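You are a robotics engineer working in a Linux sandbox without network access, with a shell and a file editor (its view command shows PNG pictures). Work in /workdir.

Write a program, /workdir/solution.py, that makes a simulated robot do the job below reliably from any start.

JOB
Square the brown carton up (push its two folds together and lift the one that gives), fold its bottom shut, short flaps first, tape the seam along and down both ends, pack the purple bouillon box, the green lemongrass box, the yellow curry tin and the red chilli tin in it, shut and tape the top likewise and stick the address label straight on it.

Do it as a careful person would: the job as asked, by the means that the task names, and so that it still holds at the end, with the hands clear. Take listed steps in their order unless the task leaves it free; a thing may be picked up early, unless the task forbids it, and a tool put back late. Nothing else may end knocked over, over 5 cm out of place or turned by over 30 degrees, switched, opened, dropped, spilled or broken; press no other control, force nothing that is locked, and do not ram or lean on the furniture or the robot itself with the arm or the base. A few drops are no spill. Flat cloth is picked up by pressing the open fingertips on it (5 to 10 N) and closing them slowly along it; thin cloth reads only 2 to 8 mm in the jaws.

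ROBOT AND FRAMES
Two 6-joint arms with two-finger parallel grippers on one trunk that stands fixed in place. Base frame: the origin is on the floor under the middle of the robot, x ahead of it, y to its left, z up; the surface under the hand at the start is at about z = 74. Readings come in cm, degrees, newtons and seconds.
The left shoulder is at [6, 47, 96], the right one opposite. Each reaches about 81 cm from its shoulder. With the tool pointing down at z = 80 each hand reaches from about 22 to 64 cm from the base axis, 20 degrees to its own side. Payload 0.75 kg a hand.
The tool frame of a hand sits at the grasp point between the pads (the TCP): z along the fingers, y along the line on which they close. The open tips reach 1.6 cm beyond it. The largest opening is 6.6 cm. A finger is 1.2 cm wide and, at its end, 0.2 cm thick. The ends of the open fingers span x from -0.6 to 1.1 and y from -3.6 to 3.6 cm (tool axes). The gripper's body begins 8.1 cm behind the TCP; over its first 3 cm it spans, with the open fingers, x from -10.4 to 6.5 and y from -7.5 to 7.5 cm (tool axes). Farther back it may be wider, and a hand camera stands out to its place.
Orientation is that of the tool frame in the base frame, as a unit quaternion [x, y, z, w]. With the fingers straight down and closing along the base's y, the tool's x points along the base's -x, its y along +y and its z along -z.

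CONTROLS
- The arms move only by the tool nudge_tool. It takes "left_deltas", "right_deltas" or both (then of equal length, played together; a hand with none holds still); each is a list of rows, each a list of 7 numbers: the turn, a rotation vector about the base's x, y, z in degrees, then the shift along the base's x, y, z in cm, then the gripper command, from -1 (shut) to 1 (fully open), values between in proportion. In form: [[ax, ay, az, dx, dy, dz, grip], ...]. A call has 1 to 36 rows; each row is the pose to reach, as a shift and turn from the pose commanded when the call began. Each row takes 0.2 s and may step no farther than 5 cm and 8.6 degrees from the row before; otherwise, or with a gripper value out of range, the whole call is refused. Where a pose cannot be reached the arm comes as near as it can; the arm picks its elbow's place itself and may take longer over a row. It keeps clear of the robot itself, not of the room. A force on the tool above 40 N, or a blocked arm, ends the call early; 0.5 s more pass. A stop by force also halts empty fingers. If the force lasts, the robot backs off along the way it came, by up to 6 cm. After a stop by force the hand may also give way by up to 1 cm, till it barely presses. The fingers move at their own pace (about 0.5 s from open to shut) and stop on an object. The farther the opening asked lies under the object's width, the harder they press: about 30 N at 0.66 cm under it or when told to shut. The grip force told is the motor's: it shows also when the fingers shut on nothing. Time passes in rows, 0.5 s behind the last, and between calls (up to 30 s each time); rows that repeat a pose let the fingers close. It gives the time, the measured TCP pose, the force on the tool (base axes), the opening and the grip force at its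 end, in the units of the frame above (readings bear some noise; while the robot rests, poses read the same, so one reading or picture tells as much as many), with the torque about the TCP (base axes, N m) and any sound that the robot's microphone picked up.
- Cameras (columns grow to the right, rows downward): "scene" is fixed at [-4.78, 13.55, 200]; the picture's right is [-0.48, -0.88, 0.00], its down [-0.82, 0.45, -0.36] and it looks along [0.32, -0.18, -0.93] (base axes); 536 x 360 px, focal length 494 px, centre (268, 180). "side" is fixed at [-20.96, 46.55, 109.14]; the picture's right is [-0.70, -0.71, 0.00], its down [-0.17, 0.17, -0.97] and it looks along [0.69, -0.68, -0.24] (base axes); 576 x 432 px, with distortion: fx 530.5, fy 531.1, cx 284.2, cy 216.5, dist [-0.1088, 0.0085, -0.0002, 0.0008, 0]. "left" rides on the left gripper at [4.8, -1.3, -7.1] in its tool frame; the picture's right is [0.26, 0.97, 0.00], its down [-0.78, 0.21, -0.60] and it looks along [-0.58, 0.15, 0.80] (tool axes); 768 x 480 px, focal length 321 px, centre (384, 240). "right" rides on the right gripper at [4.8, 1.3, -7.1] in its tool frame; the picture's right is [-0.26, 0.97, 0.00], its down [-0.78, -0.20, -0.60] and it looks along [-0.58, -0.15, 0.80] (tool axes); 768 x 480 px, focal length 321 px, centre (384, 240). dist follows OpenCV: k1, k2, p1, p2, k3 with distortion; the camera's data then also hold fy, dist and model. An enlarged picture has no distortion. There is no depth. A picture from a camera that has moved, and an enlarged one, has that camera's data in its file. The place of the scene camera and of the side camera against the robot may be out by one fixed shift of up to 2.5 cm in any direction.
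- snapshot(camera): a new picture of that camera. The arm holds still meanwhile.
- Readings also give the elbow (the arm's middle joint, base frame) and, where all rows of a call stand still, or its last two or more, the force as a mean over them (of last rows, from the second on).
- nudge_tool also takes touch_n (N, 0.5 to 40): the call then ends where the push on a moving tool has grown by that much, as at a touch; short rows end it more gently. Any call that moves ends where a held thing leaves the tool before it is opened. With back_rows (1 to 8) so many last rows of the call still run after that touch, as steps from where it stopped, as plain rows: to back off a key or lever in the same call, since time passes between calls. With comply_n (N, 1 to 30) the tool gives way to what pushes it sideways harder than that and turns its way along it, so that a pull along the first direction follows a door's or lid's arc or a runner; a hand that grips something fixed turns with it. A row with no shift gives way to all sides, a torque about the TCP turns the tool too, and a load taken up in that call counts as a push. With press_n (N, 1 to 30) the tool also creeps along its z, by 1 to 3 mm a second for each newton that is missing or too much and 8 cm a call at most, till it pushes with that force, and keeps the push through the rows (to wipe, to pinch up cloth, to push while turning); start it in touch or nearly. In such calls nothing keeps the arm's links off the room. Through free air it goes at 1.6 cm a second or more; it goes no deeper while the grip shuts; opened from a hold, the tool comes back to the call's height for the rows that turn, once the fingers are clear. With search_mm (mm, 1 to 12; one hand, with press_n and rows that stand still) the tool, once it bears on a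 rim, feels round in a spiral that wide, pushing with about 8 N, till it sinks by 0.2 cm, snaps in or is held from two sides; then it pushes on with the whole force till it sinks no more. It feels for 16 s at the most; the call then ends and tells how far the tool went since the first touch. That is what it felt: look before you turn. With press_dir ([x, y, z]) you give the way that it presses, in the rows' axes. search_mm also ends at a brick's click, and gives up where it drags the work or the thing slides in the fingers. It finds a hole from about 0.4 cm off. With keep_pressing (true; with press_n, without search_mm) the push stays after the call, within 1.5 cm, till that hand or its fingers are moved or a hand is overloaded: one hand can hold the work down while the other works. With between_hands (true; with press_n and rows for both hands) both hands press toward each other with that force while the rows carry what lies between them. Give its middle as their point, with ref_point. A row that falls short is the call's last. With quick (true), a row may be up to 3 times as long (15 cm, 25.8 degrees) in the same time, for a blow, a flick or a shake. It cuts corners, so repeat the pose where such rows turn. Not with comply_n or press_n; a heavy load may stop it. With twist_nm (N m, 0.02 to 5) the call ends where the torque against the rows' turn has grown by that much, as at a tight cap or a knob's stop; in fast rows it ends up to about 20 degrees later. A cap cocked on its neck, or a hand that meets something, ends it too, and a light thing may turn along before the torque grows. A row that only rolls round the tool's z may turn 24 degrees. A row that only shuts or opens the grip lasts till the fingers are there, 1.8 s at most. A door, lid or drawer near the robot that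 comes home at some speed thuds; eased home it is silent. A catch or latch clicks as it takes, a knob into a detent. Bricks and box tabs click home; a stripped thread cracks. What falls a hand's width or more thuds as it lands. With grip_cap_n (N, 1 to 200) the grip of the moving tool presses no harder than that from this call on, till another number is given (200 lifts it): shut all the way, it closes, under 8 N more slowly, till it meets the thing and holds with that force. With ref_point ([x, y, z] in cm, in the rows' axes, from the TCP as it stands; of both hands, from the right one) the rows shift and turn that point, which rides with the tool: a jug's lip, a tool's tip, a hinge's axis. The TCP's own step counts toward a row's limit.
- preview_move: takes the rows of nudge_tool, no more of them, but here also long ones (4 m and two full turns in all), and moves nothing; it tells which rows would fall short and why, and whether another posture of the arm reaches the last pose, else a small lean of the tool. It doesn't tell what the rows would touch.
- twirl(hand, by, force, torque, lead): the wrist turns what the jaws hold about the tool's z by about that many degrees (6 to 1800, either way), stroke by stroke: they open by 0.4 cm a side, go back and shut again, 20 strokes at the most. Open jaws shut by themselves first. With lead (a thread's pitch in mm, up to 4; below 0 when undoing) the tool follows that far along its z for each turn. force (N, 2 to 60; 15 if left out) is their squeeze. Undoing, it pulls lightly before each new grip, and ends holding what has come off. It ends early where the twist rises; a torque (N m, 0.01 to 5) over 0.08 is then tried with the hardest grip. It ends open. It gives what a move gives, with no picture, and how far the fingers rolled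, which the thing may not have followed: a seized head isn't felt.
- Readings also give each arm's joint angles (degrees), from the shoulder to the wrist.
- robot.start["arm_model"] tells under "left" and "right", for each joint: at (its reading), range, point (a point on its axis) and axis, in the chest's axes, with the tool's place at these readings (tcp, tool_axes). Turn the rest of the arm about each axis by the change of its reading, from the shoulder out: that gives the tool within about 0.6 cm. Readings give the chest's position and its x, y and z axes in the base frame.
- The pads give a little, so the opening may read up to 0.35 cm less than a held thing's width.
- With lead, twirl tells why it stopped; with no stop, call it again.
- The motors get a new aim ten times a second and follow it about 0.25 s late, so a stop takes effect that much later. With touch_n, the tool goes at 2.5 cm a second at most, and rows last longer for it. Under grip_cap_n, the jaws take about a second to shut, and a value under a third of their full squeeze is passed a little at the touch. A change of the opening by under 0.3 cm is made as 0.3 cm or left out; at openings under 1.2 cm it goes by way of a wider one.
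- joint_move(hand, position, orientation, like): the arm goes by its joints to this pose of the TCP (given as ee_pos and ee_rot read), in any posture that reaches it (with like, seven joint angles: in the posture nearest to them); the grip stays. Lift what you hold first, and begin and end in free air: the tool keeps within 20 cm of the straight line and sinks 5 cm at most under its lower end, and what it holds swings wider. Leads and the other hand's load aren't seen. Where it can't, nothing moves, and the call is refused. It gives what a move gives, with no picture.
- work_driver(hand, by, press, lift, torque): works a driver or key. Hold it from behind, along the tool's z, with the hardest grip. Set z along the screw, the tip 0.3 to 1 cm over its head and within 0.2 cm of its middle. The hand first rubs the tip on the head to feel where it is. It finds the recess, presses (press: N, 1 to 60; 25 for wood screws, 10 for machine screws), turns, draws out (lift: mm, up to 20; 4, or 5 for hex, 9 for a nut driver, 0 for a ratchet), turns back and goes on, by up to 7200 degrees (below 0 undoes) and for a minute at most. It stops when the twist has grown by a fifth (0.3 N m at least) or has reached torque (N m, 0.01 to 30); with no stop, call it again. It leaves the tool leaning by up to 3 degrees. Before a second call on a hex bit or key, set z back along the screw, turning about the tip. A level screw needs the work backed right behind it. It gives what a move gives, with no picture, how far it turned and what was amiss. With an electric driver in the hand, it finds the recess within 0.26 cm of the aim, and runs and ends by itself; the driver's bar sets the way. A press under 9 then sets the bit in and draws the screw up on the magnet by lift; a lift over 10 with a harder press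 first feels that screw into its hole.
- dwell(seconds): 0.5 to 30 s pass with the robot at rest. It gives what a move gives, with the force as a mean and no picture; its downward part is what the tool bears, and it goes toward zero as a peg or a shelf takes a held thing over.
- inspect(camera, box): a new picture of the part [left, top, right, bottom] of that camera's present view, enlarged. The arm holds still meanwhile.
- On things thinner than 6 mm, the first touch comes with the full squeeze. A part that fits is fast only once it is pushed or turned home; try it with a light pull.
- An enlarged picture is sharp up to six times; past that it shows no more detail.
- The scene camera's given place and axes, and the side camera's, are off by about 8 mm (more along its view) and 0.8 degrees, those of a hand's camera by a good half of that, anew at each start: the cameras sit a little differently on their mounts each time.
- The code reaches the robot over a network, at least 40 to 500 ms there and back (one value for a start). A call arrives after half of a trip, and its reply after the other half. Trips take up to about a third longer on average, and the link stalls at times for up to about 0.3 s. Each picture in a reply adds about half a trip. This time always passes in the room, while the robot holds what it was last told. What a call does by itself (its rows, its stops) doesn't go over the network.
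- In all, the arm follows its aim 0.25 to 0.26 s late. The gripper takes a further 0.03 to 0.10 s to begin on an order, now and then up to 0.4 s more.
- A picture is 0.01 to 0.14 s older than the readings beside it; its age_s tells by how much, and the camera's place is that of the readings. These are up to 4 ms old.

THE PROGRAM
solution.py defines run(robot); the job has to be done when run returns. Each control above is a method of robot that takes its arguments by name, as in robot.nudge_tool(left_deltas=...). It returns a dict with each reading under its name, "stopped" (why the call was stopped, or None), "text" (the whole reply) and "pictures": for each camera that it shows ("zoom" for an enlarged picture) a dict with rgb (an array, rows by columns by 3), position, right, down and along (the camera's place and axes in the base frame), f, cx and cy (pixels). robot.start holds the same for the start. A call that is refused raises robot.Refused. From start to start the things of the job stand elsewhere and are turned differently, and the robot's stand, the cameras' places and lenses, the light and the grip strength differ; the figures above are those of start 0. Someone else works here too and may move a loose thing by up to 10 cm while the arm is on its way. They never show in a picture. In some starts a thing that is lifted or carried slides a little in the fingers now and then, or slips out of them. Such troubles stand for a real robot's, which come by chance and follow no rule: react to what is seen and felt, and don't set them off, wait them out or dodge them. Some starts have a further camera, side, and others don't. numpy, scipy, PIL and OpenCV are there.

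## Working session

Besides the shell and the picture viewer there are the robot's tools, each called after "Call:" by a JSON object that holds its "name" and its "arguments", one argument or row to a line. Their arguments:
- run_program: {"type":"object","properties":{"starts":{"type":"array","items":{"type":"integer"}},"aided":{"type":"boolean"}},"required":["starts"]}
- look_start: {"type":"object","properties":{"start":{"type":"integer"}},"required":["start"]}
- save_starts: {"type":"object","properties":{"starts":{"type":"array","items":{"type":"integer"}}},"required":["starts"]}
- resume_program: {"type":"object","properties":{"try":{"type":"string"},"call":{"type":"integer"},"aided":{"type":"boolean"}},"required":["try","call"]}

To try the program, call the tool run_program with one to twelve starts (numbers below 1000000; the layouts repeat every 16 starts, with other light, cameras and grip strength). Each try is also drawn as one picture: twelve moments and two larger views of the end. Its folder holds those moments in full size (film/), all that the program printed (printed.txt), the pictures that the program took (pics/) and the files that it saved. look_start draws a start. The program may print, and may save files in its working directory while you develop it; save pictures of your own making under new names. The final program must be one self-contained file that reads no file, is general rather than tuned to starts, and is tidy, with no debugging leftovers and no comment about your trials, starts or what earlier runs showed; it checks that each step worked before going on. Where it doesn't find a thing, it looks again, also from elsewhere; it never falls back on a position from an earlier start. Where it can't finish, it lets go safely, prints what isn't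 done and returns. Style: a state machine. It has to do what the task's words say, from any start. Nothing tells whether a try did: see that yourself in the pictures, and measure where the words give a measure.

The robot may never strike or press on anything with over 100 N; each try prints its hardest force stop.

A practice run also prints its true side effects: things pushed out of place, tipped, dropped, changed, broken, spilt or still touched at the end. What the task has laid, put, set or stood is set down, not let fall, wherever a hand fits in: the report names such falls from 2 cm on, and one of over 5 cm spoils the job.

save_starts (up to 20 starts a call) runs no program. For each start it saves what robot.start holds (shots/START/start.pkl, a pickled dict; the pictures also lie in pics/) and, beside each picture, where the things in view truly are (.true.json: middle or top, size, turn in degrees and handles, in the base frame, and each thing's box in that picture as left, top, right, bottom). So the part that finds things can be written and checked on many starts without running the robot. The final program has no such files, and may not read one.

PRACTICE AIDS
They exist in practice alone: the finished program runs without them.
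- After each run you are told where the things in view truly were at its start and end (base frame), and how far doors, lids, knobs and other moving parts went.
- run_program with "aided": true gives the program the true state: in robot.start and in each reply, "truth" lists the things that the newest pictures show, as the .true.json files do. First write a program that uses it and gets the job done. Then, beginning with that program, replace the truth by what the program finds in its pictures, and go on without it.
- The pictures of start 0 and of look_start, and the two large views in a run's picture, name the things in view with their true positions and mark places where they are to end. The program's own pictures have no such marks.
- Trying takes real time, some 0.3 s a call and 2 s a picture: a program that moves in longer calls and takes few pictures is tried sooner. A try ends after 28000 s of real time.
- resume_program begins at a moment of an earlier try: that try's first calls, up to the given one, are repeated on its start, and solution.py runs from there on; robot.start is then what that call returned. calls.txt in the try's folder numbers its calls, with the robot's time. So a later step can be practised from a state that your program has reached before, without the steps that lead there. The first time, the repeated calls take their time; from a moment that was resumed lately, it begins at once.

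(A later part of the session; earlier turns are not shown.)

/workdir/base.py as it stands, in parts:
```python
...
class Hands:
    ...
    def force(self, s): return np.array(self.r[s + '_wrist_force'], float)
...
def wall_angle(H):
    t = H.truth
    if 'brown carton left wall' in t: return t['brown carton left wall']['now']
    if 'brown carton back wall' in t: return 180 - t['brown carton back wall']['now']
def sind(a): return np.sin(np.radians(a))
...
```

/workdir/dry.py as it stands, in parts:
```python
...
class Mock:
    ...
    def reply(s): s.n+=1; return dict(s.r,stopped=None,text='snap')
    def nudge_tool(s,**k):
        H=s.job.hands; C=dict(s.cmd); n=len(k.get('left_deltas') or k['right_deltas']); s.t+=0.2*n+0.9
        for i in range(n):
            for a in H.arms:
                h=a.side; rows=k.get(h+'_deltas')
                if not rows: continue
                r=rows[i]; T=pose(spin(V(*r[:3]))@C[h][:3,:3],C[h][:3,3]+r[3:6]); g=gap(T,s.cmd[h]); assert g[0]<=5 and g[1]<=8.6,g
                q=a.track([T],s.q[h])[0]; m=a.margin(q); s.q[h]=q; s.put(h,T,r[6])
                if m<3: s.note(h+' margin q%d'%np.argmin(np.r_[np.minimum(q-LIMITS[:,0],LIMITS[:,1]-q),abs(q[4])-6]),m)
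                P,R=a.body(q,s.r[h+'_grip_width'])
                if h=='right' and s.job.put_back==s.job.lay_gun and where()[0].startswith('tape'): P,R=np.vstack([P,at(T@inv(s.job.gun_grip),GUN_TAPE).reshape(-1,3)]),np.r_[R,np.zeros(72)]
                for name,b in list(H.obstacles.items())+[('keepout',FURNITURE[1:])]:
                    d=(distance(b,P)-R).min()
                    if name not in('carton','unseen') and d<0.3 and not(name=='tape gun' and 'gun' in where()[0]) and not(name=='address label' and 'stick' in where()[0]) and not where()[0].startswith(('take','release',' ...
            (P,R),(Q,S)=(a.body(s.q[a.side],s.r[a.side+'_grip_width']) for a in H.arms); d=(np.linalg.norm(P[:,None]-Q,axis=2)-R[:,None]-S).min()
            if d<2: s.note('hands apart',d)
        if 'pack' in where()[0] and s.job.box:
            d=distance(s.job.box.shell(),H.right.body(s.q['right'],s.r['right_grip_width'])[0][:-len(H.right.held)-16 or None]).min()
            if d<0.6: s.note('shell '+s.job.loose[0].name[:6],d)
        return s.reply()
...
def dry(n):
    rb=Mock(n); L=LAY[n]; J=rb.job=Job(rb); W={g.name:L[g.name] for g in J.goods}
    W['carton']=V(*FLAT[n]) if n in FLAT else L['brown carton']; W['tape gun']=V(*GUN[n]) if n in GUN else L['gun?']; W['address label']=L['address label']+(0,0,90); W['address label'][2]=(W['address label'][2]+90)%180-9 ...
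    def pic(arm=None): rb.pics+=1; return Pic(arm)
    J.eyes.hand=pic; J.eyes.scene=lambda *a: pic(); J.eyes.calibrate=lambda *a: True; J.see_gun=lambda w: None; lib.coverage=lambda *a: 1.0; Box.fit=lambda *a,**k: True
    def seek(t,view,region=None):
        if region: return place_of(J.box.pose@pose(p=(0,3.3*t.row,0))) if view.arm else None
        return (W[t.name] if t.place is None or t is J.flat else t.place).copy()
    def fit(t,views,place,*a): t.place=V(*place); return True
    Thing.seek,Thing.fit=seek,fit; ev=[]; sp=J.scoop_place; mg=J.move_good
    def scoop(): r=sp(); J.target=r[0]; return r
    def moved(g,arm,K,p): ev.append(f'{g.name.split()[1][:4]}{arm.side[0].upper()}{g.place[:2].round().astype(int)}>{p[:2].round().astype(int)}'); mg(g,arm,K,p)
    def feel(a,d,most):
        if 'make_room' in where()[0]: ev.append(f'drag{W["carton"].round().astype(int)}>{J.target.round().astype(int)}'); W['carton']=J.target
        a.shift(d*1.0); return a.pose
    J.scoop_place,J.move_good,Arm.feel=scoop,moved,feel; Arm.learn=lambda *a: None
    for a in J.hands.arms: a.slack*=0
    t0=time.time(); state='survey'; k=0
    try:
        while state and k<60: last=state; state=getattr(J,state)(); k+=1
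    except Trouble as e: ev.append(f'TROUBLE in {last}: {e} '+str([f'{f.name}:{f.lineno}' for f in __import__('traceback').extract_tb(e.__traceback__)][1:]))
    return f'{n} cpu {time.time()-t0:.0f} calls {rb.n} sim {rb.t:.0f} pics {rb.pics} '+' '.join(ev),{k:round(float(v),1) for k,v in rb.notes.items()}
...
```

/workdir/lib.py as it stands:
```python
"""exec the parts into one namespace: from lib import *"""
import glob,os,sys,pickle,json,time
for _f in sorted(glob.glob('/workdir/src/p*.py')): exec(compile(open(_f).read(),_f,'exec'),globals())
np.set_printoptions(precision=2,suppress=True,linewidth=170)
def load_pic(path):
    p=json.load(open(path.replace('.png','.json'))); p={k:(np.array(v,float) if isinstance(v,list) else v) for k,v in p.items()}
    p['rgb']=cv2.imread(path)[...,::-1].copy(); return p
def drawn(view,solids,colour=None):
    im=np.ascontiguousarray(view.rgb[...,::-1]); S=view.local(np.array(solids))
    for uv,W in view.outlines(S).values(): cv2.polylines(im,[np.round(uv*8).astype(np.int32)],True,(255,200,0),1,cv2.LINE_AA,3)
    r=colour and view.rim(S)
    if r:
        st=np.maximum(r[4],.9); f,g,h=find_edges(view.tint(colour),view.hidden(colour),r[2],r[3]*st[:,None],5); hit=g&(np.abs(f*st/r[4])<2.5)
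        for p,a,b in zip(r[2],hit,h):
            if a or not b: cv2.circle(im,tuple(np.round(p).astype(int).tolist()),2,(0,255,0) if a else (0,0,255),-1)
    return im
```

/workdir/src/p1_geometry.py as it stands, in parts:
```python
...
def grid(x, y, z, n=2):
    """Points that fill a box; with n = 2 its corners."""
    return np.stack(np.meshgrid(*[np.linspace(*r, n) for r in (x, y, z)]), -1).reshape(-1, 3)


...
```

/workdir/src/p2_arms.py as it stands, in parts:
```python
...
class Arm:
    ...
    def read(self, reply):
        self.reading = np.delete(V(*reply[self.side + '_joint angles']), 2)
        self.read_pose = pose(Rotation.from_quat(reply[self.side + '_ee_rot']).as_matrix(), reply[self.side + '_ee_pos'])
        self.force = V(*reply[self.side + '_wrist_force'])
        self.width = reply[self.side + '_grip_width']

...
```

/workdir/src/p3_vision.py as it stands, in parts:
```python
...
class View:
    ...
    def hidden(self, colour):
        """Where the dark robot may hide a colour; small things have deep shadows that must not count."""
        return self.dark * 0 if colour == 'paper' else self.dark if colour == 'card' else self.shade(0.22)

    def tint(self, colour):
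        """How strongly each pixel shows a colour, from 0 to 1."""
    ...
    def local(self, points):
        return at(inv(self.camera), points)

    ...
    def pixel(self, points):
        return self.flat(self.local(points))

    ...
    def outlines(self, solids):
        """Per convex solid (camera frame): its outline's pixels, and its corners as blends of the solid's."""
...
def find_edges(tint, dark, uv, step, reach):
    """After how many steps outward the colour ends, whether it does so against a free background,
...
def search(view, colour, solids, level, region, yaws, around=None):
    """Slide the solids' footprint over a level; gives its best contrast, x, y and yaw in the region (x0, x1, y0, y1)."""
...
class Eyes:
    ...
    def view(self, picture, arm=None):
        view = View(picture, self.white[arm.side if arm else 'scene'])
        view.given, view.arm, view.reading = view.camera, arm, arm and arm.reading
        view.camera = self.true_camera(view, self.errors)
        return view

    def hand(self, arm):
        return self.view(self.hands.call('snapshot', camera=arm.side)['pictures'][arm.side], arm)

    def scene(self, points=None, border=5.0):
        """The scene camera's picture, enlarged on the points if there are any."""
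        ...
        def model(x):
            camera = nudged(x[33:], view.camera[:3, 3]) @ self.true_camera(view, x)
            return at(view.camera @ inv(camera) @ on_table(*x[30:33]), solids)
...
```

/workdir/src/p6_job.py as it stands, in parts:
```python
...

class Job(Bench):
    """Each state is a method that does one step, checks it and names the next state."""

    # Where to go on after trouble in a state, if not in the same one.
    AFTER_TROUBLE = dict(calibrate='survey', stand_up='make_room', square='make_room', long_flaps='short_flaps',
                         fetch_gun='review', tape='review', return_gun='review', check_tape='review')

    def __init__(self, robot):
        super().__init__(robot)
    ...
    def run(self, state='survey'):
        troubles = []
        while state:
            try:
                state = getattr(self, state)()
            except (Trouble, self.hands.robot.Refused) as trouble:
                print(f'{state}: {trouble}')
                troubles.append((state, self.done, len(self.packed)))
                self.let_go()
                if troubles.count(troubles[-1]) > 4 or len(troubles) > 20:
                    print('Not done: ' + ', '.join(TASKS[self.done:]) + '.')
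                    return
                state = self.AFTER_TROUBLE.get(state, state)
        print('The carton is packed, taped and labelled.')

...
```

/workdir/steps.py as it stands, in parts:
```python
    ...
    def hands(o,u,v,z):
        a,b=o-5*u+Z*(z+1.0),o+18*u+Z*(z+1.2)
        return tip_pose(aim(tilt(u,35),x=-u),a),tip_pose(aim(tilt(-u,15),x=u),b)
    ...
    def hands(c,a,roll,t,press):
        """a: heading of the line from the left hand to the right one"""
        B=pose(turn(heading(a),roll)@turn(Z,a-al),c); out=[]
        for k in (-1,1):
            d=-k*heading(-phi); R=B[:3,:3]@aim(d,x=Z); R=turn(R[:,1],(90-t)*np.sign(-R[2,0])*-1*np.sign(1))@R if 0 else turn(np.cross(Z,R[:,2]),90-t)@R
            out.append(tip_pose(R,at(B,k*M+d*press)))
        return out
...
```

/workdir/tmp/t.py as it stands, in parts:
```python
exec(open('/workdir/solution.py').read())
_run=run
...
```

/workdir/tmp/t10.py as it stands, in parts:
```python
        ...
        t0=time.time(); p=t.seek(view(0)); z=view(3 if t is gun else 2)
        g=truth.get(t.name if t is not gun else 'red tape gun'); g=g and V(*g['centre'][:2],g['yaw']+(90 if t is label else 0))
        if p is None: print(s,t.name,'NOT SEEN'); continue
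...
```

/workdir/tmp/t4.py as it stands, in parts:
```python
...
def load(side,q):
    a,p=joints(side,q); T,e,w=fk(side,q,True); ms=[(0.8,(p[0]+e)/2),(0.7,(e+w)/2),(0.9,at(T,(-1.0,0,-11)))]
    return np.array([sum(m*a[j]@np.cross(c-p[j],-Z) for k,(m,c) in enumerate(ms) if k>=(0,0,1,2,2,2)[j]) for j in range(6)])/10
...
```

```bash
cd /workdir && sed -n 86,128p base.py; head -3 runs/075_start19/calls.txt; ls runs/075_start19/pics | head -5; cat mont.py; nproc; free -g | head -2; df -h /workdir | tail -1
```

```text
                    st = pickle.load(f)
                    if abs(st['last']['time_s'] - t) < 0.051 and (pos is None or np.abs(np.subtract(st['last']['right_ee_pos'], pos)).max() < 0.1): hit = st
            except EOFError: pass
        if hit: return hit
class Hands:
    def __init__(self, robot):
        self.robot = robot; self.truth = {}; self.seen = {}; self.n = 0
        self.take(robot.start)
        self.cmd = {s: self.tcp(s) for s in SIDES}
        self.aim = {s: self.tcp(s) for s in SIDES}
        self.grip = {s: (-1.0 if self.r[s + '_grip_force'] > 3 else self.r[s + '_grip_width'] / 3.3 - 1) for s in SIDES}
        self.grip = {s: (1.0 if g > 0.97 else g) for s, g in self.grip.items()}
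        self.way = {s: np.zeros(3) for s in SIDES}
        self.slack = {s: np.array([[0, 0.12], [-0.5, 0.65], [-0.2, 0.38]]) for s in SIDES}
        self.doubt = {s: np.array([np.diag([0.05, 0.005]), np.diag([0.2, 0.05]), np.diag([0.2, 0.03])]) for s in SIDES}
        self.things = {}; self.memo = {}
        self.dry = type(robot).__name__ == 'Mock'
        st = getattr(robot, 'state', None) if self.dry else self.r['time_s'] > 0 and saved_state(self.r['time_s'], self.r['right_ee_pos'])
        if st: self.__dict__.update(st)
        elif self.r['time_s'] > 0: print('no saved state')
    def keep(self):
        if not self.dry:
            with open('states.pkl', 'ab') as f: pickle.dump(dict({k: getattr(self, k) for k in 'n cmd aim grip way slack doubt things memo truth seen'.split()}, last={k: v for k, v in self.r.items() if k not in ('pictures', 'truth', 'text')}), f)
    def take(self, r):
        if 'left_ee_pos' in r: self.r = r
        if 'truth' in r: self.truth = {t['name']: t for t in r['truth']}; self.seen.update(self.truth)
        return r
    def tcp(self, s): return pose(Rot.from_quat(self.r[s + '_ee_rot']).as_matrix(), self.r[s + '_ee_pos'])
    def q(self, s): return np.delete(np.array(self.r[s + '_joint angles'], float), 2)
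    def force(self, s): return np.array(self.r[s + '_wrist_force'], float)
    def width(self, s): return self.r[s + '_grip_width']
    def call(self, name, **k):
        self.n += 1; r = self.take(getattr(self.robot, name)(**k)); self.keep()
        return r
    def lead(self, s, path):
        """commands that carry the joints through their dead band onto the wanted poses"""
        out = []; last = arm_angles(s, self.aim[s])
        for T in path:
            q = arm_angles(s, T); step = q - last; last = q
            self.way[s] = np.clip(self.way[s] + step / 0.08, -1, 1)
            extra = self.slack[s][:, 0] + self.slack[s][:, 1] * self.way[s]
            out.append(fk(s, [*(q + extra), 0, 0, 0]) @ inv(fk(s, [*q, 0, 0, 0])) @ T)
        return out
1 2.4 s joint_move
2 5.1 s joint_move
3 5.2 s snapshot
000_left.json
000_left.png
000_right.json
000_right.png
000_scene.json
import sys,cv2,numpy as np
def mont(files,out,cols=2,w=768,label=True):
    ims=[]
    for f in files:
        i=cv2.imread(f) if isinstance(f,str) else f
        i=cv2.resize(i,(w,int(i.shape[0]*w/i.shape[1])),interpolation=cv2.INTER_AREA if i.shape[1]>w else cv2.INTER_CUBIC)
        if label and isinstance(f,str): cv2.putText(i,f.split('/')[-1][:-4],(3,14),0,0.5,(0,255,255),1)
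        ims.append(i)
    rows=[]
    for r in range(0,len(ims),cols):
        row=ims[r:r+cols]; h=max(i.shape[0] for i in row)
        row=[np.pad(i,((0,h-i.shape[0]),(0,0),(0,0))) for i in row]+[np.zeros((h,w,3),np.uint8)]*(cols-len(row))
        rows.append(np.hstack(row))
    cv2.imwrite(out,np.vstack(rows))
if __name__=='__main__':
    mont(sys.argv[3:],'/workdir/tmp/m.png',int(sys.argv[1]),int(sys.argv[2]))
2
               total        used        free      shared  buff/cache   available
Mem:               3           0           3           0           0           3
/dev/vda        252G  2.3G   79G   3% /
```

```bash
cd /workdir && cat > devhook.py <<'E'


# ---- development hook (not part of the final program)
import sys as _sys, os as _os, pickle as _pk, glob as _glob, re as _re, traceback as _tb, time as _time, builtins as _bi
np.set_printoptions(precision=1, suppress=True, linewidth=220)
_log = open('log.txt', 'w', buffering=1)
def LOG(*a): _bi.print(*a, file=_log)
def print(*a): LOG('!!', *a); _bi.print(*a)
def _where():
    f, out = _sys._getframe(1), []
    while f:
        s = f.f_locals.get('self')
        if isinstance(s, Bench) and f.f_code.co_name not in ('run', '<lambda>', '<listcomp>', '<dictcomp>', '<genexpr>'): out.append(f'{f.f_code.co_name}:{f.f_lineno}')
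        f = f.f_back
    return '<'.join(out[:1] + out[1:][-1:])
def _drawn(view, solids, colour):
    im = np.ascontiguousarray(view.rgb[..., ::-1]); S = view.local(np.array(solids))
    for uv, W in view.outlines(S).values(): cv2.polylines(im, [np.round(np.clip(uv, -1e5, 1e5) * 8).astype(np.int32)], True, (255, 200, 0), 1, cv2.LINE_AA, 3)
    r = view.rim(S)
    if r:
        st = np.maximum(r[4], .9); f, g, h = find_edges(view.tint(colour), view.hidden(colour), r[2], r[3] * st[:, None], 5); hit = g & (np.abs(f * st / r[4]) < 3)
        for p, a, b in zip(r[2], hit, h):
            if a or not b: cv2.circle(im, tuple(np.round(p).astype(int).tolist()), 2, (0, 255, 0) if a else (0, 0, 255), -1)
    return im
class _Tap:
    def __init__(s, robot): s.robot, s.start, s.Refused, s.n, s.job, s.truth, s.move, s.t, s.fits = robot, robot.start, robot.Refused, 0, None, {}, None, 0, 0
    def __getattr__(s, name):
        def call(**k):
            s.n += 1
            try: r = getattr(s.robot, name)(**k)
            except s.Refused as e: LOG(s.n, _where(), name, 'REFUSED', str(e)[:200]); s.n -= DEV.get('refused', 0); raise
            s.t = r.get('time_s', s.t)
            if 'truth' in r: s.truth = {t['name']: t for t in r['truth']}
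            line = f"{s.n} {s.t:.0f}s {_where()} {name[:5]}"
            if name in ('nudge_tool', 'joint_move', 'dwell'):
                s.move = s.n, r['time_s'], r['right_ee_pos']
                for a in s.job.hands.arms:
                    if a.side + '_deltas' in k or k.get('hand') == a.side:
                        a.read(r)
                        line += f" {a.side[0].upper()}{len(k.get(a.side + '_deltas', []))} tip{a.tip} " + (f"lag{a.lag} a{gap(a.goal, a.pose)[1]:.0f} F{a.force.round()} w{a.width:.2f}" if name != 'joint_move' else f'q{a.q.round()}')
                text = r['text']; extra = _re.findall(r'(?:heard|sound)[^\n]*', text) + [l for l in text.split('\n') if 'short' in l]
                line += ''.join(' | ' + x[:200] for x in extra) + (f" STOP {r['stopped']}" if r['stopped'] else '')
            else: line += ' ' + k.get('camera', '')
            LOG(_re.sub(r'\[ +', '[', _re.sub(r' +', ' ', line)).replace('. ', ' ').replace('.]', ']'))
            return r
        return call
def _true_box():
    t = _tap.truth
    if 'brown carton' not in t: return ''
    c = t['brown carton']; out = f"truth front{V(*c['centre'])} yaw {c['yaw']} tilt {c['tilt']}"
    if 'brown carton back wall' in t: out += f" mid{(V(*c['centre']) + t['brown carton back wall']['centre']) / 2}"
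    return out + ' ' + ' '.join(''.join(w[0] for w in n.split()[2:]) + f"{v['now']:.0f}" for n, v in t.items() if n.startswith('brown carton ') and 'now' in v)
_fit = Fit.__init__
def _fit2(self, views, colour, model, *a, **k):
    _fit(self, views, colour, model, *a, **k); _tap.fits += 1; tag = f'{_tap.n:03d}_{_tap.fits:03d}'
    line = f'    fit {tag} {colour} share {self.share:.2f} n {self.count}'
    if len(self.x) < 20:
        line += f' x{self.x} sd {np.sqrt(np.trace(self.cov[:2, :2])):.2f}'
        T = _tap.truth
        if colour == 'card': line += '\n      ' + _true_box()
        for n, v in T.items():
            if colour != 'card' and (n.startswith(colour) and 'gun' not in n or colour in ('red', 'tape') and n == 'red tape gun' or colour == 'paper' and 'label' in n) and 'centre' in v: line += f" | {n.split()[-1]} {v['centre']} {v.get('yaw')} t{v.get('tilt')}"
    LOG(_re.sub(r'\[ +', '[', _re.sub(r'(?<=\S) +', ' ', line)))
    if len(self.x) < 20 or self.share < 0.8:
        for i, v in enumerate(views): cv2.imwrite(f'f{tag}_{i}.jpg', _drawn(v, model(self.x), colour), [cv2.IMWRITE_JPEG_QUALITY, 80])
Fit.__init__ = _fit2
_cov = coverage
def coverage(view, colour, points):
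    r = _cov(view, colour, points); im = np.ascontiguousarray(view.rgb[..., ::-1]); LOG('    coverage', r)
    for p in view.pixel(points): cv2.circle(im, tuple(np.round(np.clip(p, -1e4, 1e4)).astype(int).tolist()), 1, (255, 0, 0), -1)
    cv2.imwrite(f'f{_tap.n:03d}_cov.jpg', im); return r
class _P(_pk.Pickler):
    def persistent_id(s, o): return 'robot' if o is _tap else o.__name__ if isinstance(o, type) and globals().get(o.__name__) is o else None
class _U(_pk.Unpickler):
    def persistent_load(s, p): return _tap if p == 'robot' else globals()[p]
class _Stop(Exception): pass
def _state(name, f):
    def g(self):
        LOG(f'== {name} at call {_tap.move and _tap.move[0]} t {_tap.t:.0f} cpu {_time.process_time():.0f}')
        if _tap.move:
            with open(f'job_{_tap.move[1]:.1f}_{name}.pkl', 'wb') as h:
                _pk.dump((_tap.move, name), h); o = self.eyes.overview; keep = dict(o.__dict__)
                for k in ('rgb', 'light', 'hue', 'chroma', 'dark'): o.__dict__.pop(k, None)
                _P(h).dump(self); o.__dict__.update(keep)
        if name == DEV.get('stop') or (name, self.done) == DEV.get('stop'): raise _Stop
        try: return f(self)
        except Trouble:
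            LOG('   ', ' '.join(f'{x.name}:{x.lineno}' for x in _tb.extract_tb(_sys.exc_info()[2])[1:])); self.troubled = getattr(self, 'troubled', 0) + 1
            for cam in ('scene', 'left', 'right') if DEV.get('shots', 1) else ():
                cv2.imwrite(f'f{_tap.n + 1:03d}_trouble_{cam}.jpg', (self.eyes.scene(grid((25, 60), (-35, 5), (80, 80))) if cam == 'scene' else self.eyes.hand(getattr(self, cam))).rgb[..., ::-1])
            LOG('      ' + _true_box())
            if self.troubled > DEV.get('troubles', 99): LOG('!!', name, _sys.exc_info()[1]); _bi.print(name, _sys.exc_info()[1]); raise _Stop
            raise
    return g
for _n in DEV_STATES: setattr(Job, _n, _state(_n, getattr(Job, _n)))
def run(robot):
    global _tap
    _tap = _Tap(robot); t = robot.start['time_s']; state = 'survey'
    if t > 0:
        hits = []
        for p in sorted(_glob.glob(f'/workdir/runs/*/job_{t:.1f}_*.pkl'), key=lambda p: (p.split('/')[3], -_os.path.getmtime(p))):
            move, name = _pk.load(open(p, 'rb'))
            if np.abs(np.subtract(move[2], robot.start['right_ee_pos'])).max() < 0.3 and DEV.get('state', name) == name: hits.append(p)
        h = open(hits[-1], 'rb'); _tap.move, state = _pk.load(h); job = _U(h).load(); _tap.n = _tap.move[0]; job.troubled = 0; LOG('resumed', hits[-1])
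        state = DEV.get('then', state); exec(DEV.get('fix', ''), globals(), dict(job=job))
    else: job = Job(_tap)
    _tap.job = job
    try: job.run(state)
    except _Stop: LOG('stopped')
    except Exception: LOG(_tb.format_exc()); _bi.print(_tb.format_exc()[-400:])
    LOG(f'end t {_tap.t:.0f} cpu {_time.process_time():.0f}')
E
cat > build.py <<'E'
"""python3 build.py [final | key=value ...]"""
import sys,glob,re
src=''.join(open(f).read() for f in sorted(glob.glob('/workdir/src/p*.py')))
if sys.argv[1:]!=['final']:
    DEV={}
    for a in sys.argv[1:]:
        k,v=a.split('=',1)
        try: DEV[k]=eval(v) if k!='fix' else v
        except NameError: DEV[k]=v
    job=src[src.index('class Job'):]
    states=sorted(n for n in set(re.findall(r"'(\w+)'",job)) if f'    def {n}(self):' in job)
    src+=f'\n\nDEV = {DEV!r}\nDEV_STATES = {states!r}\n'+open('/workdir/devhook.py').read()
    print(DEV,len(states),'states')
compile(src,'solution.py','exec'); open('/workdir/solution.py','w').write(src)
E
cat > lg.py <<'E'
"""python3 lg.py RUN [-s summary | from to] : condensed logs"""
import sys,glob,re
for d in sorted(glob.glob(f'/workdir/runs/{sys.argv[1]}*')):
    L=open(d+'/log.txt').read().split('\n')
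    if len(sys.argv)==2:
        out=[]
        for l in L:
            m=re.match(r'== (\w+) at call (\w+) t (\d+)',l)
            if m: out.append(f'{m[1]}@{m[2]}')
            elif l.startswith('!!') or l.startswith('end') or 'Error' in l: out.append('['+l[:150]+']')
            elif 'REFUSED' in l: out.append('(refused '+l.split()[0]+')')
            elif ' STOP ' in l: out.append('(stop '+l.split()[0]+' '+l.split(' STOP ')[1][:40]+')')
        print(d.split('/')[-1],' '.join(out))
    else:
        a,b=int(sys.argv[2]),int(sys.argv[3]); n=0; print(d.split('/')[-1])
        for l in L:
            m=re.match(r'(\d+) ',l)
            if m: n=int(m[1])
            if a<=n<=b and l.strip() and not re.search(r' (snaps|inspe) \w+$',l) and ('-j' in sys.argv or ' joint ' not in l or 'STOP' in l or 'REFUSED' in l): print(l.replace(' nudge',''))
E
python3 build.py stop=fetch_gun troubles=1
```

```text
{'stop': 'fetch_gun', 'troubles': 1} 18 states
```

Call:
{"name": "run_program", "arguments": {
  "starts": [24,16,17,21],
  "aided": true
}}

```text
start 24: the program ran to its end; ended at 158 s after 107 calls; force stops 0; side effects: none; picture: runs/076_start24/film.png
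truly, at the start (base frame, cm): brown carton middle [43.1, -2.4, 74.2], turned -76.0 degrees; purple bouillon box middle [36.5, 14.4, 75.6], turned 177.0 degrees; brown carton inside top [38.8, -3.4, 81.8], turned -76.0 degrees; green lemongrass box middle [39.8, 23.9, 75.7], turned 159.0 degrees; yellow curry tin middle [52.4, 16.5, 75.9], turned -108.0 degrees; red chilli tin middle [52.5, 27.1, 75.8], turned 156.0 degrees; address label middle [62.8, 21.5, 81.5], turned -105.0 degrees; brown carton left bottom flap middle [34.1, -1.0, 74.8], turned to 0.0 degrees (shut 90.0, open 0.0); brown carton front bottom flap middle [34.5, -4.5, 74.2], turned to 0.0 degrees (shut 90.0, open 0.0); brown carton back bottom flap middle [38.0, -19.0, 75.1], turned to 0.0 degrees (shut 90.0, open 0.0); brown carton left wall middle [42.3, 1.0, 74.8], turned to 2.0 degrees (shut 90.0, open 0.0); brown carton back wall middle [46.6, -17.0, 75.1], turned to 178.0 degrees (shut 90.0, open 0.0); brown carton right bottom flap middle [39.2, -22.4, 74.4], turned to -0.0 degrees (shut 90.0, open 0.0); brown carton right wall middle [47.5, -20.4, 74.4], turned to 2.0 degrees (shut 90.0, open 0.0); brown carton left top flap middle [50.6, 3.0, 74.8], turned to 0.0 degrees (shut 90.0, open 0.0); brown carton front top flap middle [51.8, -0.3, 74.2], turned to 0.0 degrees (shut 90.0, open 0.0)
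truly, at the end (base frame, cm): purple bouillon box middle [36.5, 14.4, 75.6], turned 177.0 degrees; brown carton inside top [45.1, -1.1, 81.8], turned -67.0 degrees; green lemongrass box middle [39.8, 23.9, 75.7], turned 159.0 degrees; yellow curry tin middle [52.4, 16.5, 75.9], turned -108.0 degrees; red chilli tin middle [52.5, 27.1, 75.8], turned 156.0 degrees; address label middle [62.8, 21.5, 81.5], turned -105.0 degrees; green dip pot middle [36.2, 67.2, 75.8], turned -90.0 degrees; yellow dip pot middle [36.2, 58.5, 75.8], turned -90.0 degrees; broth cup lid middle [43.4, 63.0, 75.4], turned -90.0 degrees; white salt shaker middle [43.4, 54.0, 76.8], turned -90.0 degrees; small sherry glass middle [36.2, 50.5, 76.8], turned -90.0 degrees; black pepper shaker middle [43.4, 46.5, 76.8], turned -90.0 degrees; blue toothpick holder middle [36.2, 43.5, 76.9], turned -90.0 degrees; black support ring middle [60.1, -69.5, 74.5], turned -90.0 degrees; guest tray middle [60.1, 59.7, 75.2], turned -90.0 degrees; steel drip dish middle [59.6, -53.5, 75.0], turned -90.0 degrees
truly, parts that move: brown carton left bottom flap turns from 90 (shut) to 0 (open) degrees: 0 at the start, 0 to 0 on the way, 0 at the end; brown carton front bottom flap turns from 90 (shut) to 0 (open) degrees: 0 at the start, 0 to 0.4 on the way, 0.4 at the end; brown carton back bottom flap turns from 90 (shut) to 0 (open) degrees: 0 at the start, -0.4 to 0 on the way, -0.4 at the end; brown carton left wall turns from 90 (shut) to 0 (open) degrees: 2 at the start, 2 to 2 on the way, 2 at the end; brown carton back wall turns from 90 (shut) to 0 (open) degrees: 178 at the start, 178 to 178 on the way, 178 at the end; brown carton right bottom flap turns from 90 (shut) to 0 (open) degrees: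 -0 at the start, -0.1 to 0.5 on the way, 0.5 at the end; brown carton right wall turns from 90 (shut) to 0 (open) degrees: 2 at the start, 2 to 2 on the way, 2 at the end; brown carton left top flap turns from 90 (shut) to 0 (open) degrees: 0 at the start, 0 to 0 on the way, 0 at the end
stand_up: the flap slipped off the finger
make_room no room to pick the carton up

start 16: the program ran to its end; ended at 354 s after 241 calls; force stops 0; side effects: none; picture: runs/076_start16/film.png
truly, at the start (base frame, cm): brown carton middle [40.5, -16.9, 74.2], turned -94.0 degrees; purple bouillon box middle [26.2, 4.3, 75.6], turned 63.0 degrees; brown carton inside top [36.1, -16.6, 81.8], turned -94.0 degrees; green lemongrass box middle [30.8, 15.3, 75.7], turned -166.0 degrees; yellow curry tin middle [44.7, 1.9, 75.9], turned -104.0 degrees; red chilli tin middle [35.7, 1.9, 75.8], turned -130.0 degrees; address label middle [54.2, 8.5, 81.5], turned -88.0 degrees; brown carton left wall middle [40.8, -13.4, 74.8], turned to 2.0 degrees (shut 90.0, open 0.0); brown carton front bottom flap middle [31.7, -16.2, 74.2], turned to 0.0 degrees (shut 90.0, open 0.0); brown carton left bottom flap middle [32.4, -12.8, 74.8], turned to 0.0 degrees (shut 90.0, open 0.0); brown carton back wall middle [39.4, -31.9, 75.1], turned to 178.0 degrees (shut 90.0, open 0.0); brown carton back bottom flap middle [30.5, -31.2, 75.1], turned to 0.0 degrees (shut 90.0, open 0.0); brown carton left top flap middle [49.3, -14.1, 74.8], turned to 0.0 degrees (shut 90.0, open 0.0); brown carton front top flap middle [49.4, -17.6, 74.2], turned to 0.0 degrees (shut 90.0, open 0.0); brown carton right bottom flap middle [30.6, -34.7, 74.4], turned to -0.0 degrees (shut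 90.0, open 0.0); brown carton back top flap middle [48.2, -32.6, 75.1], turned to 0.0 degrees (shut 90.0, open 0.0)
truly, at the end (base frame, cm): brown carton middle [35.3, -22.1, 86.6], turned -36.0 degrees; purple bouillon box middle [26.2, 4.3, 75.6], turned 63.0 degrees; brown carton inside top [39.9, -15.9, 91.1], turned -36.0 degrees; green lemongrass box middle [30.8, 15.3, 75.7], turned -166.0 degrees; yellow curry tin middle [43.7, 4.7, 75.9], turned -103.0 degrees; red chilli tin middle [34.6, 3.0, 75.8], turned -130.0 degrees; address label middle [54.2, 8.5, 81.5], turned -88.0 degrees; brown carton front bottom flap middle [35.2, -22.1, 95.5], turned to -1.3 degrees (shut 90.0, open 0.0); brown carton left bottom flap middle [34.1, -11.8, 91.9], turned to 81.4 degrees (shut 90.0, open 0.0); brown carton left wall middle [31.1, -9.4, 86.6], turned to 87.4 degrees (shut 90.0, open 0.0); brown carton right bottom flap middle [46.1, -20.3, 91.2], turned to 92.0 degrees (shut 90.0, open 0.0); brown carton back bottom flap middle [45.0, -10.0, 95.5], turned to -1.4 degrees (shut 90.0, open 0.0); brown carton front top flap middle [35.3, -22.1, 77.8], turned to -0.5 degrees (shut 90.0, open 0.0); brown carton right wall middle [49.1, -22.7, 86.6], turned to 87.4 degrees (shut 90.0, open 0.0); brown carton back wall middle [44.9, -10.1, 86.6], turned to 92.6 degrees (shut 90.0, open 0.0); brown carton left top flap middle [31.1, -9.4, 78.2], turned to -0.1 degrees (shut 90.0, open 0.0)
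truly, parts that move: brown carton left wall turns from 90 (shut) to 0 (open) degrees: 2 at the start, 2 to 135 on the way, 87.4 at the end; brown carton front bottom flap turns from 90 (shut) to 0 (open) degrees: 0 at the start, -1.3 to 0 on the way, -1.3 at the end; brown carton left bottom flap turns from 90 (shut) to 0 (open) degrees: 0 at the start, 0 to 149.1 on the way, 81.4 at the end; brown carton back wall turns from 90 (shut) to 0 (open) degrees: 178 at the start, 45 to 178 on the way, 92.6 at the end; brown carton back bottom flap turns from 90 (shut) to 0 (open) degrees: 0 at the start, -3.6 to 0 on the way, -1.4 at the end; brown carton left top flap turns from 90 (shut) to 0 (open) degrees: 0 at the start, -0.1 to 0 on the way, -0.1 at the end; brown carton front top flap turns from 90 (shut) to 0 (open) degrees: 0 at the start, -0.5 to 0.5 on the way, -0.5 at the end; brown carton right bottom flap turns from 90 (shut) to 0 (open) degrees: -0 at the start, -2.3 to 152.2 on the way, 92 at the end
make_room: stopped in row 4 (left hand): the held thing left the tool; the commanded pose is now the measured one
while letting go: lost the yellow curry tin
long_flaps out of the left arm's reach

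start 17: the program ran to its end; ended at 103 s after 95 calls; force stops 0; side effects: none; picture: runs/076_start17/film.png
truly, at the start (base frame, cm): brown carton middle [32.6, -17.5, 74.2], turned -98.0 degrees; purple bouillon box middle [30.4, 2.6, 75.6], turned 13.0 degrees; brown carton inside top [28.1, -16.8, 81.8], turned -98.0 degrees; green lemongrass box middle [33.7, 12.2, 75.7], turned -3.0 degrees; yellow curry tin middle [43.0, 2.7, 75.9], turned -91.0 degrees; red chilli tin middle [45.0, 14.2, 75.8], turned 139.0 degrees; address label middle [57.8, 9.5, 81.5], turned -85.0 degrees; blue toothpick holder middle [26.2, 28.5, 76.9], turned -90.0 degrees; black pepper shaker middle [33.4, 31.5, 76.8], turned -90.0 degrees; brown carton left wall middle [33.0, -14.0, 74.8], turned to 2.0 degrees (shut 90.0, open 0.0); brown carton left bottom flap middle [24.6, -12.8, 74.8], turned to 0.0 degrees (shut 90.0, open 0.0); brown carton left top flap middle [41.4, -15.1, 74.8], turned to 0.0 degrees (shut 90.0, open 0.0); brown carton front bottom flap middle [23.7, -16.2, 74.2], turned to 0.0 degrees (shut 90.0, open 0.0); brown carton front top flap middle [41.4, -18.7, 74.2], turned to 0.0 degrees (shut 90.0, open 0.0); brown carton back wall middle [30.5, -32.3, 75.1], turned to 178.0 degrees (shut 90.0, open 0.0); small sherry glass middle [26.2, 35.5, 76.8], turned -90.0 degrees
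truly, at the end (base frame, cm): brown carton middle [32.6, -17.5, 74.2], turned -98.0 degrees; purple bouillon box middle [30.4, 2.6, 75.6], turned 13.0 degrees; brown carton inside top [28.1, -16.8, 81.8], turned -98.0 degrees; green lemongrass box middle [33.7, 12.2, 75.7], turned -3.0 degrees; yellow curry tin middle [43.0, 2.7, 75.9], turned -91.0 degrees; red chilli tin middle [45.0, 14.2, 75.8], turned 139.0 degrees; address label middle [57.8, 9.5, 81.5], turned -85.0 degrees; brown carton back bottom flap middle [21.7, -31.1, 75.1], turned to 0.0 degrees (shut 90.0, open 0.0); brown carton right wall middle [30.0, -35.8, 74.4], turned to 2.0 degrees (shut 90.0, open 0.0); brown carton back wall middle [30.5, -32.3, 75.1], turned to 178.0 degrees (shut 90.0, open 0.0); brown carton right top flap middle [38.5, -36.9, 74.4], turned to -0.0 degrees (shut 90.0, open 0.0); brown carton back top flap middle [39.3, -33.5, 75.1], turned to 0.0 degrees (shut 90.0, open 0.0); thumb nut middle [29.1, -66.3, 74.6], turned -90.0 degrees; wooden leg middle [36.1, -68.2, 78.0], turned -90.0 degrees; green dip pot middle [26.2, 52.2, 75.8], turned -90.0 degrees; thumb nut middle [29.1, -71.9, 74.6], turned -90.0 degrees
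truly, parts that move: brown carton left wall turns from 90 (shut) to 0 (open) degrees: 2 at the start, 2 to 2 on the way, 2 at the end; brown carton left bottom flap turns from 90 (shut) to 0 (open) degrees: 0 at the start, 0 to 0 on the way, 0 at the end; brown carton left top flap turns from 90 (shut) to 0 (open) degrees: 0 at the start, 0 to 0 on the way, 0 at the end; brown carton front bottom flap turns from 90 (shut) to 0 (open) degrees: 0 at the start, 0 to 0 on the way, 0 at the end; brown carton front top flap turns from 90 (shut) to 0 (open) degrees: 0 at the start, 0 to 0 on the way, 0 at the end; brown carton back wall turns from 90 (shut) to 0 (open) degrees: 178 at the start, 178 to 178 on the way, 178 at the end; brown carton back bottom flap turns from 90 (shut) to 0 (open) degrees: 0 at the start, 0 to 0 on the way, 0 at the end; brown carton back top flap turns from 90 (shut) to 0 (open) degrees: 0 at the start, 0 to 0 on the way, 0 at the end
calibrate: the arm found no way
calibrate the arm found no way

start 21: the program ran to its end; ended at 290 s after 207 calls; force stops 0; side effects: kit carton front bottom is still touched; kit carton back bottom is still touched; picture: runs/076_start21/film.png
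truly, at the start (base frame, cm): brown carton middle [37.3, -12.5, 74.2], turned -80.0 degrees; purple bouillon box middle [39.0, 12.4, 75.6], turned 7.0 degrees; brown carton inside top [32.9, -13.3, 81.8], turned -80.0 degrees; green lemongrass box middle [26.5, 11.8, 75.7], turned 120.0 degrees; yellow curry tin middle [43.1, 4.2, 75.9], turned -90.0 degrees; red chilli tin middle [56.9, -12.1, 75.8], turned -135.0 degrees; address label middle [57.0, 12.3, 81.5], turned -114.0 degrees; blue toothpick holder middle [26.2, 28.5, 76.9], turned -90.0 degrees; black pepper shaker middle [33.4, 31.5, 76.8], turned -90.0 degrees; brown carton back wall middle [39.9, -27.3, 75.1], turned to 178.0 degrees (shut 90.0, open 0.0); brown carton left wall middle [36.7, -9.1, 74.8], turned to 2.0 degrees (shut 90.0, open 0.0); brown carton back bottom flap middle [31.2, -28.8, 75.1], turned to 0.0 degrees (shut 90.0, open 0.0); brown carton left top flap middle [45.0, -7.6, 74.8], turned to 0.0 degrees (shut 90.0, open 0.0); brown carton left bottom flap middle [28.3, -10.5, 74.8], turned to 0.0 degrees (shut 90.0, open 0.0); brown carton front bottom flap middle [28.5, -14.1, 74.2], turned to 0.0 degrees (shut 90.0, open 0.0); brown carton back top flap middle [48.7, -25.7, 75.1], turned to 0.0 degrees (shut 90.0, open 0.0)
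truly, at the end (base frame, cm): brown carton middle [36.1, -20.4, 86.6], turned -37.0 degrees; purple bouillon box middle [39.0, 12.4, 75.6], turned 7.0 degrees; brown carton inside top [40.8, -14.2, 91.1], turned -37.0 degrees; green lemongrass box middle [26.5, 11.8, 75.7], turned 120.0 degrees; yellow curry tin middle [43.1, 4.2, 75.9], turned -90.0 degrees; red chilli tin middle [59.6, -2.5, 75.8], turned -94.0 degrees; address label middle [57.0, 12.3, 81.5], turned -114.0 degrees; brown carton left bottom flap middle [35.1, -10.0, 91.3], turned to 90.0 degrees (shut 90.0, open 0.0); brown carton front bottom flap middle [38.5, -17.3, 91.7], turned to 90.3 degrees (shut 90.0, open 0.0); brown carton left wall middle [32.1, -7.6, 86.6], turned to 87.8 degrees (shut 90.0, open 0.0); brown carton back bottom flap middle [43.6, -11.5, 92.3], turned to 79.8 degrees (shut 90.0, open 0.0); brown carton right bottom flap middle [47.0, -18.8, 91.1], turned to 92.8 degrees (shut 90.0, open 0.0); brown carton back wall middle [45.9, -8.5, 86.6], turned to 92.2 degrees (shut 90.0, open 0.0); brown carton left top flap middle [32.1, -7.6, 78.1], turned to -0.0 degrees (shut 90.0, open 0.0); brown carton front top flap middle [36.2, -20.3, 77.8], turned to 2.2 degrees (shut 90.0, open 0.0); brown carton right wall middle [49.9, -21.2, 86.6], turned to 87.8 degrees (shut 90.0, open 0.0)
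truly, parts that move: brown carton back wall turns from 90 (shut) to 0 (open) degrees: 178 at the start, 45 to 178 on the way, 92.2 at the end; brown carton left wall turns from 90 (shut) to 0 (open) degrees: 2 at the start, 2 to 135 on the way, 87.8 at the end; brown carton back bottom flap turns from 90 (shut) to 0 (open) degrees: 0 at the start, -3.6 to 82.2 on the way, 79.8 at the end; brown carton left top flap turns from 90 (shut) to 0 (open) degrees: 0 at the start, 0 to 0 on the way, -0 at the end; brown carton left bottom flap turns from 90 (shut) to 0 (open) degrees: 0 at the start, 0 to 155.1 on the way, 90 at the end; brown carton front bottom flap turns from 90 (shut) to 0 (open) degrees: 0 at the start, -1.4 to 90.4 on the way, 90.3 at the end; brown carton back top flap turns from 90 (shut) to 0 (open) degrees: 0 at the start, 0 to 1.1 on the way, 1.1 at the end; brown carton front top flap turns from 90 (shut) to 0 (open) degrees: 0 at the start, -11.8 to 9.3 on the way, 2.2 at the end
```

```bash
cd /workdir; python3 lg.py 076; python3 lg.py 076_start24 0 110 | cut -c1-190 | grep -v "dwell"
```

```text
076_start16 survey@None calibrate@2 take_stock@64 make_room@64 (stop 90 stopped in row 4 (left hand): the held t) [!! make_room: stopped in row 4 (left hand): the held thing left the tool; the commanded pose is now the measured one] [!! while letting go: lost the yellow curry tin] make_room@97 make_room@120 make_room@142 make_room@157 stand_up@157 square@184 short_flaps@202 long_flaps@232 [!! long_flaps out of the left arm's reach] [end t 352 cpu 15]
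076_start17 survey@None calibrate@2 (refused 40) (refused 42) (refused 44) [!! calibrate: the arm found no way] survey@50 calibrate@50 (refused 88) (refused 90) (refused 92) [!! calibrate the arm found no way] [end t 103 cpu 7]
076_start21 survey@None calibrate@2 take_stock@64 make_room@64 make_room@95 make_room@111 stand_up@111 square@138 short_flaps@156 long_flaps@186 fetch_gun@205 [end t 290 cpu 15]
076_start24 survey@None calibrate@2 take_stock@63 make_room@63 stand_up@63 [!! stand_up: the flap slipped off the finger] make_room@98 [!! make_room no room to pick the carton up] [end t 140 cpu 21]
076_start24
== survey at call None t 0 cpu 1
    fit 004_001 card share 0.93 n 320
== calibrate at call 2 t 5 cpu 1
    fit 007_002 card share 0.92 n 231
    fit 010_003 card share 0.91 n 225
    fit 014_004 card share 0.97 n 318
    fit 017_005 card share 0.93 n 292
    fit 020_006 card share 0.93 n 256
    fit 023_007 card share 0.88 n 235
    fit 026_008 card share 1.00 n 244
    fit 029_009 card share 0.93 n 246
    fit 032_010 card share 0.93 n 259
    fit 036_011 card share 0.97 n 250
    fit 039_012 card share 0.99 n 231
    fit 042_013 card share 0.93 n 326
    fit 046_014 card share 0.96 n 299
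    fit 049_015 card share 0.95 n 251
    fit 052_016 card share 0.89 n 283
    fit 055_017 card share 0.84 n 273
    fit 059_018 card share 0.90 n 280
    fit 062_019 card share 0.98 n 160
== take_stock at call 63 t 99 cpu 5
    fit 065_020 card share 0.93 n 364 x[43.3 -2.2 -76.1] sd 0.03
      truth front[43.1 -2.4 74.2] yaw -76.0 tilt 0 
    fit 067_021 purple share 0.91 n 71 x[36.5 14.5 -2.6] sd 0.05 | box [36.5, 14.4, 75.6] 177.0 t0
    fit 068_022 green share 0.95 n 78 x[39.8 23.9 159.9] sd 0.06 | box [39.8, 23.9, 75.7] 159.0 t0 | pot [36.2, 67.2, 75.8] -90.0 t0
    fit 069_023 yellow share 0.87 n 46 x[52.4 16.7 -0. ] sd 0.07 | tin [52.4, 16.5, 75.9] -108.0 t0 | pot [36.2, 58.5, 75.8] -90.0 t0
    fit 070_024 red share 0.89 n 47 x[52.4 27.3 -0. ] sd 0.07 | tin [52.5, 27.1, 75.8] 156.0 t0
    fit 071_025 paper share 0.82 n 74 x[62.7 21.9 -14. ] sd 0.06 | label [62.8, 21.5, 81.5] -105.0 t0
    fit 073_026 red share 0.99 n 82 x[49.6 -33.4 8. ] sd 0.05 | tin [52.5, 27.1, 75.8] 156.0 t0
== make_room at call 63 t 99 cpu 6
    fit 075_027 card share 0.93 n 362 x[43.3 -2.2 -76.1] sd 0.03
      truth front[43.1 -2.4 74.2] yaw -76.0 tilt 0 
    fit 076_028 purple share 0.91 n 71 x[36.5 14.5 -2.6] sd 0.05 | box [36.5, 14.4, 75.6] 177.0 t0
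    fit 077_029 green share 0.95 n 78 x[39.8 23.9 159.9] sd 0.06 | box [39.8, 23.9, 75.7] 159.0 t0 | pot [36.2, 67.2, 75.8] -90.0 t0
    fit 078_030 yellow share 0.89 n 47 x[52.4 16.7 -0. ] sd 0.07 | tin [52.4, 16.5, 75.9] -108.0 t0 | pot [36.2, 58.5, 75.8] -90.0 t0
    fit 079_031 red share 0.88 n 46 x[52.5 27.3 -0. ] sd 0.08 | tin [52.5, 27.1, 75.8] 156.0 t0
== stand_up at call 63 t 99 cpu 6
80 108s stand_up:1346<g:1926 R1 tip[33.3 -69.7 105 ] lag[0.1 -0.1 0.1] a0 F[2 -2 2] w6.60
    fit 082_032 card share 1.00 n 203 x[43.3 -2. -76. ] sd 0.06
      truth front[43.1 -2.4 74.2] yaw -76.0 tilt 0 mid[44.9 -9.7 74.7] bbf0 rbf-0 bw178 fbf0 rw2 lbf0 lw2 btf0
83 113s stand_up:1352<g:1926 R4 tip[34.5 -17.6 77.5] lag[0.2 0.1 0.2] a1 F[-2 -4 3] w6.60
84 114s stand_up:1353<g:1926 R2 tip[34.5 -17.5 77.2] lag[0.2 -0 0.1] a1 F[-2 -3 3] w6.60
85 116s stand_up:1353<g:1926 R2 tip[34.6 -17.6 76.8] lag[0.2 0.1 0.2] a1 F[-2 -3 4] w6.60
86 117s stand_up:1353<g:1926 R2 tip[34.6 -17.6 76.7] lag[0.2 0.1 -0.1] a1 F[-9 -10 16] w6.54
87 118s stand_up:1355<g:1926 R3 tip[34.7 -17.5 76.8] lag[0.1 0 0.2] a0 F[-2 -2 4] w6.60
88 119s stand_up:1356<g:1926 R2 tip[34.8 -17.6 77.1] lag[-0 0.1 0.2] a0 F[-1 -0 -5] w6.60
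89 121s stand_up:1356<g:1926 R2 tip[34.8 -17.5 77.1] lag[-0 0.1 0.1] a0 F[-1 -2 1] w6.60
90 123s stand_up:1357<g:1926 R8 tip[37.9 -16.7 77 ] lag[-0.1 0.1 0.2] a0 F[-4 -4 5] w6.57
91 130s stand_up:1358<g:1926 R29 tip[48.9 -14.4 95 ] lag[-0.2 0.3 0.4] a1 F[-6 -5 -2] w6.60
92 133s stand_up:1360<g:1926 R15 tip[46.5 -14.9 92.3] lag[0 0.3 0.7] a1 F[5 6 -1] w0.00 | heard: thud
    stand_up:1362
!! stand_up: the flap slipped off the finger
96 136s clear:1204<let_go:1212 R2 tip[46.4 -15.1 92.2] lag[0.1 0.2 0.2] a0 F[4 4 0] w2.49
97 137s clear:1204<let_go:1212 L2 tip[32.7 69.7 104.8] lag[0 -0 -0] a0 F[3 2 1] w6.60
== make_room at call 98 t 140 cpu 7
    fit 100_033 card share 0.93 n 358 x[49.4 0.9 -66.4] sd 0.03
    fit 101_034 purple share 0.91 n 71 x[36.5 14.5 -2.6] sd 0.05 | box [36.5, 14.4, 75.6] 177.0 t0
    fit 102_035 green share 0.94 n 77 x[39.8 23.9 159.9] sd 0.06 | box [39.8, 23.9, 75.7] 159.0 t0 | pot [36.2, 67.2, 75.8] -90.0 t0
    fit 103_036 yellow share 0.89 n 48 x[52.4 16.8 -0. ] sd 0.07 | tin [52.4, 16.5, 75.9] -108.0 t0 | pot [36.2, 58.5, 75.8] -90.0 t0
    fit 104_037 red share 0.88 n 46 x[52.5 27.3 -0. ] sd 0.08 | tin [52.5, 27.1, 75.8] 156.0 t0
    make_room:1317 scoop_place:1310
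!! make_room no room to pick the carton up
stopped
end t 140 cpu 21
```

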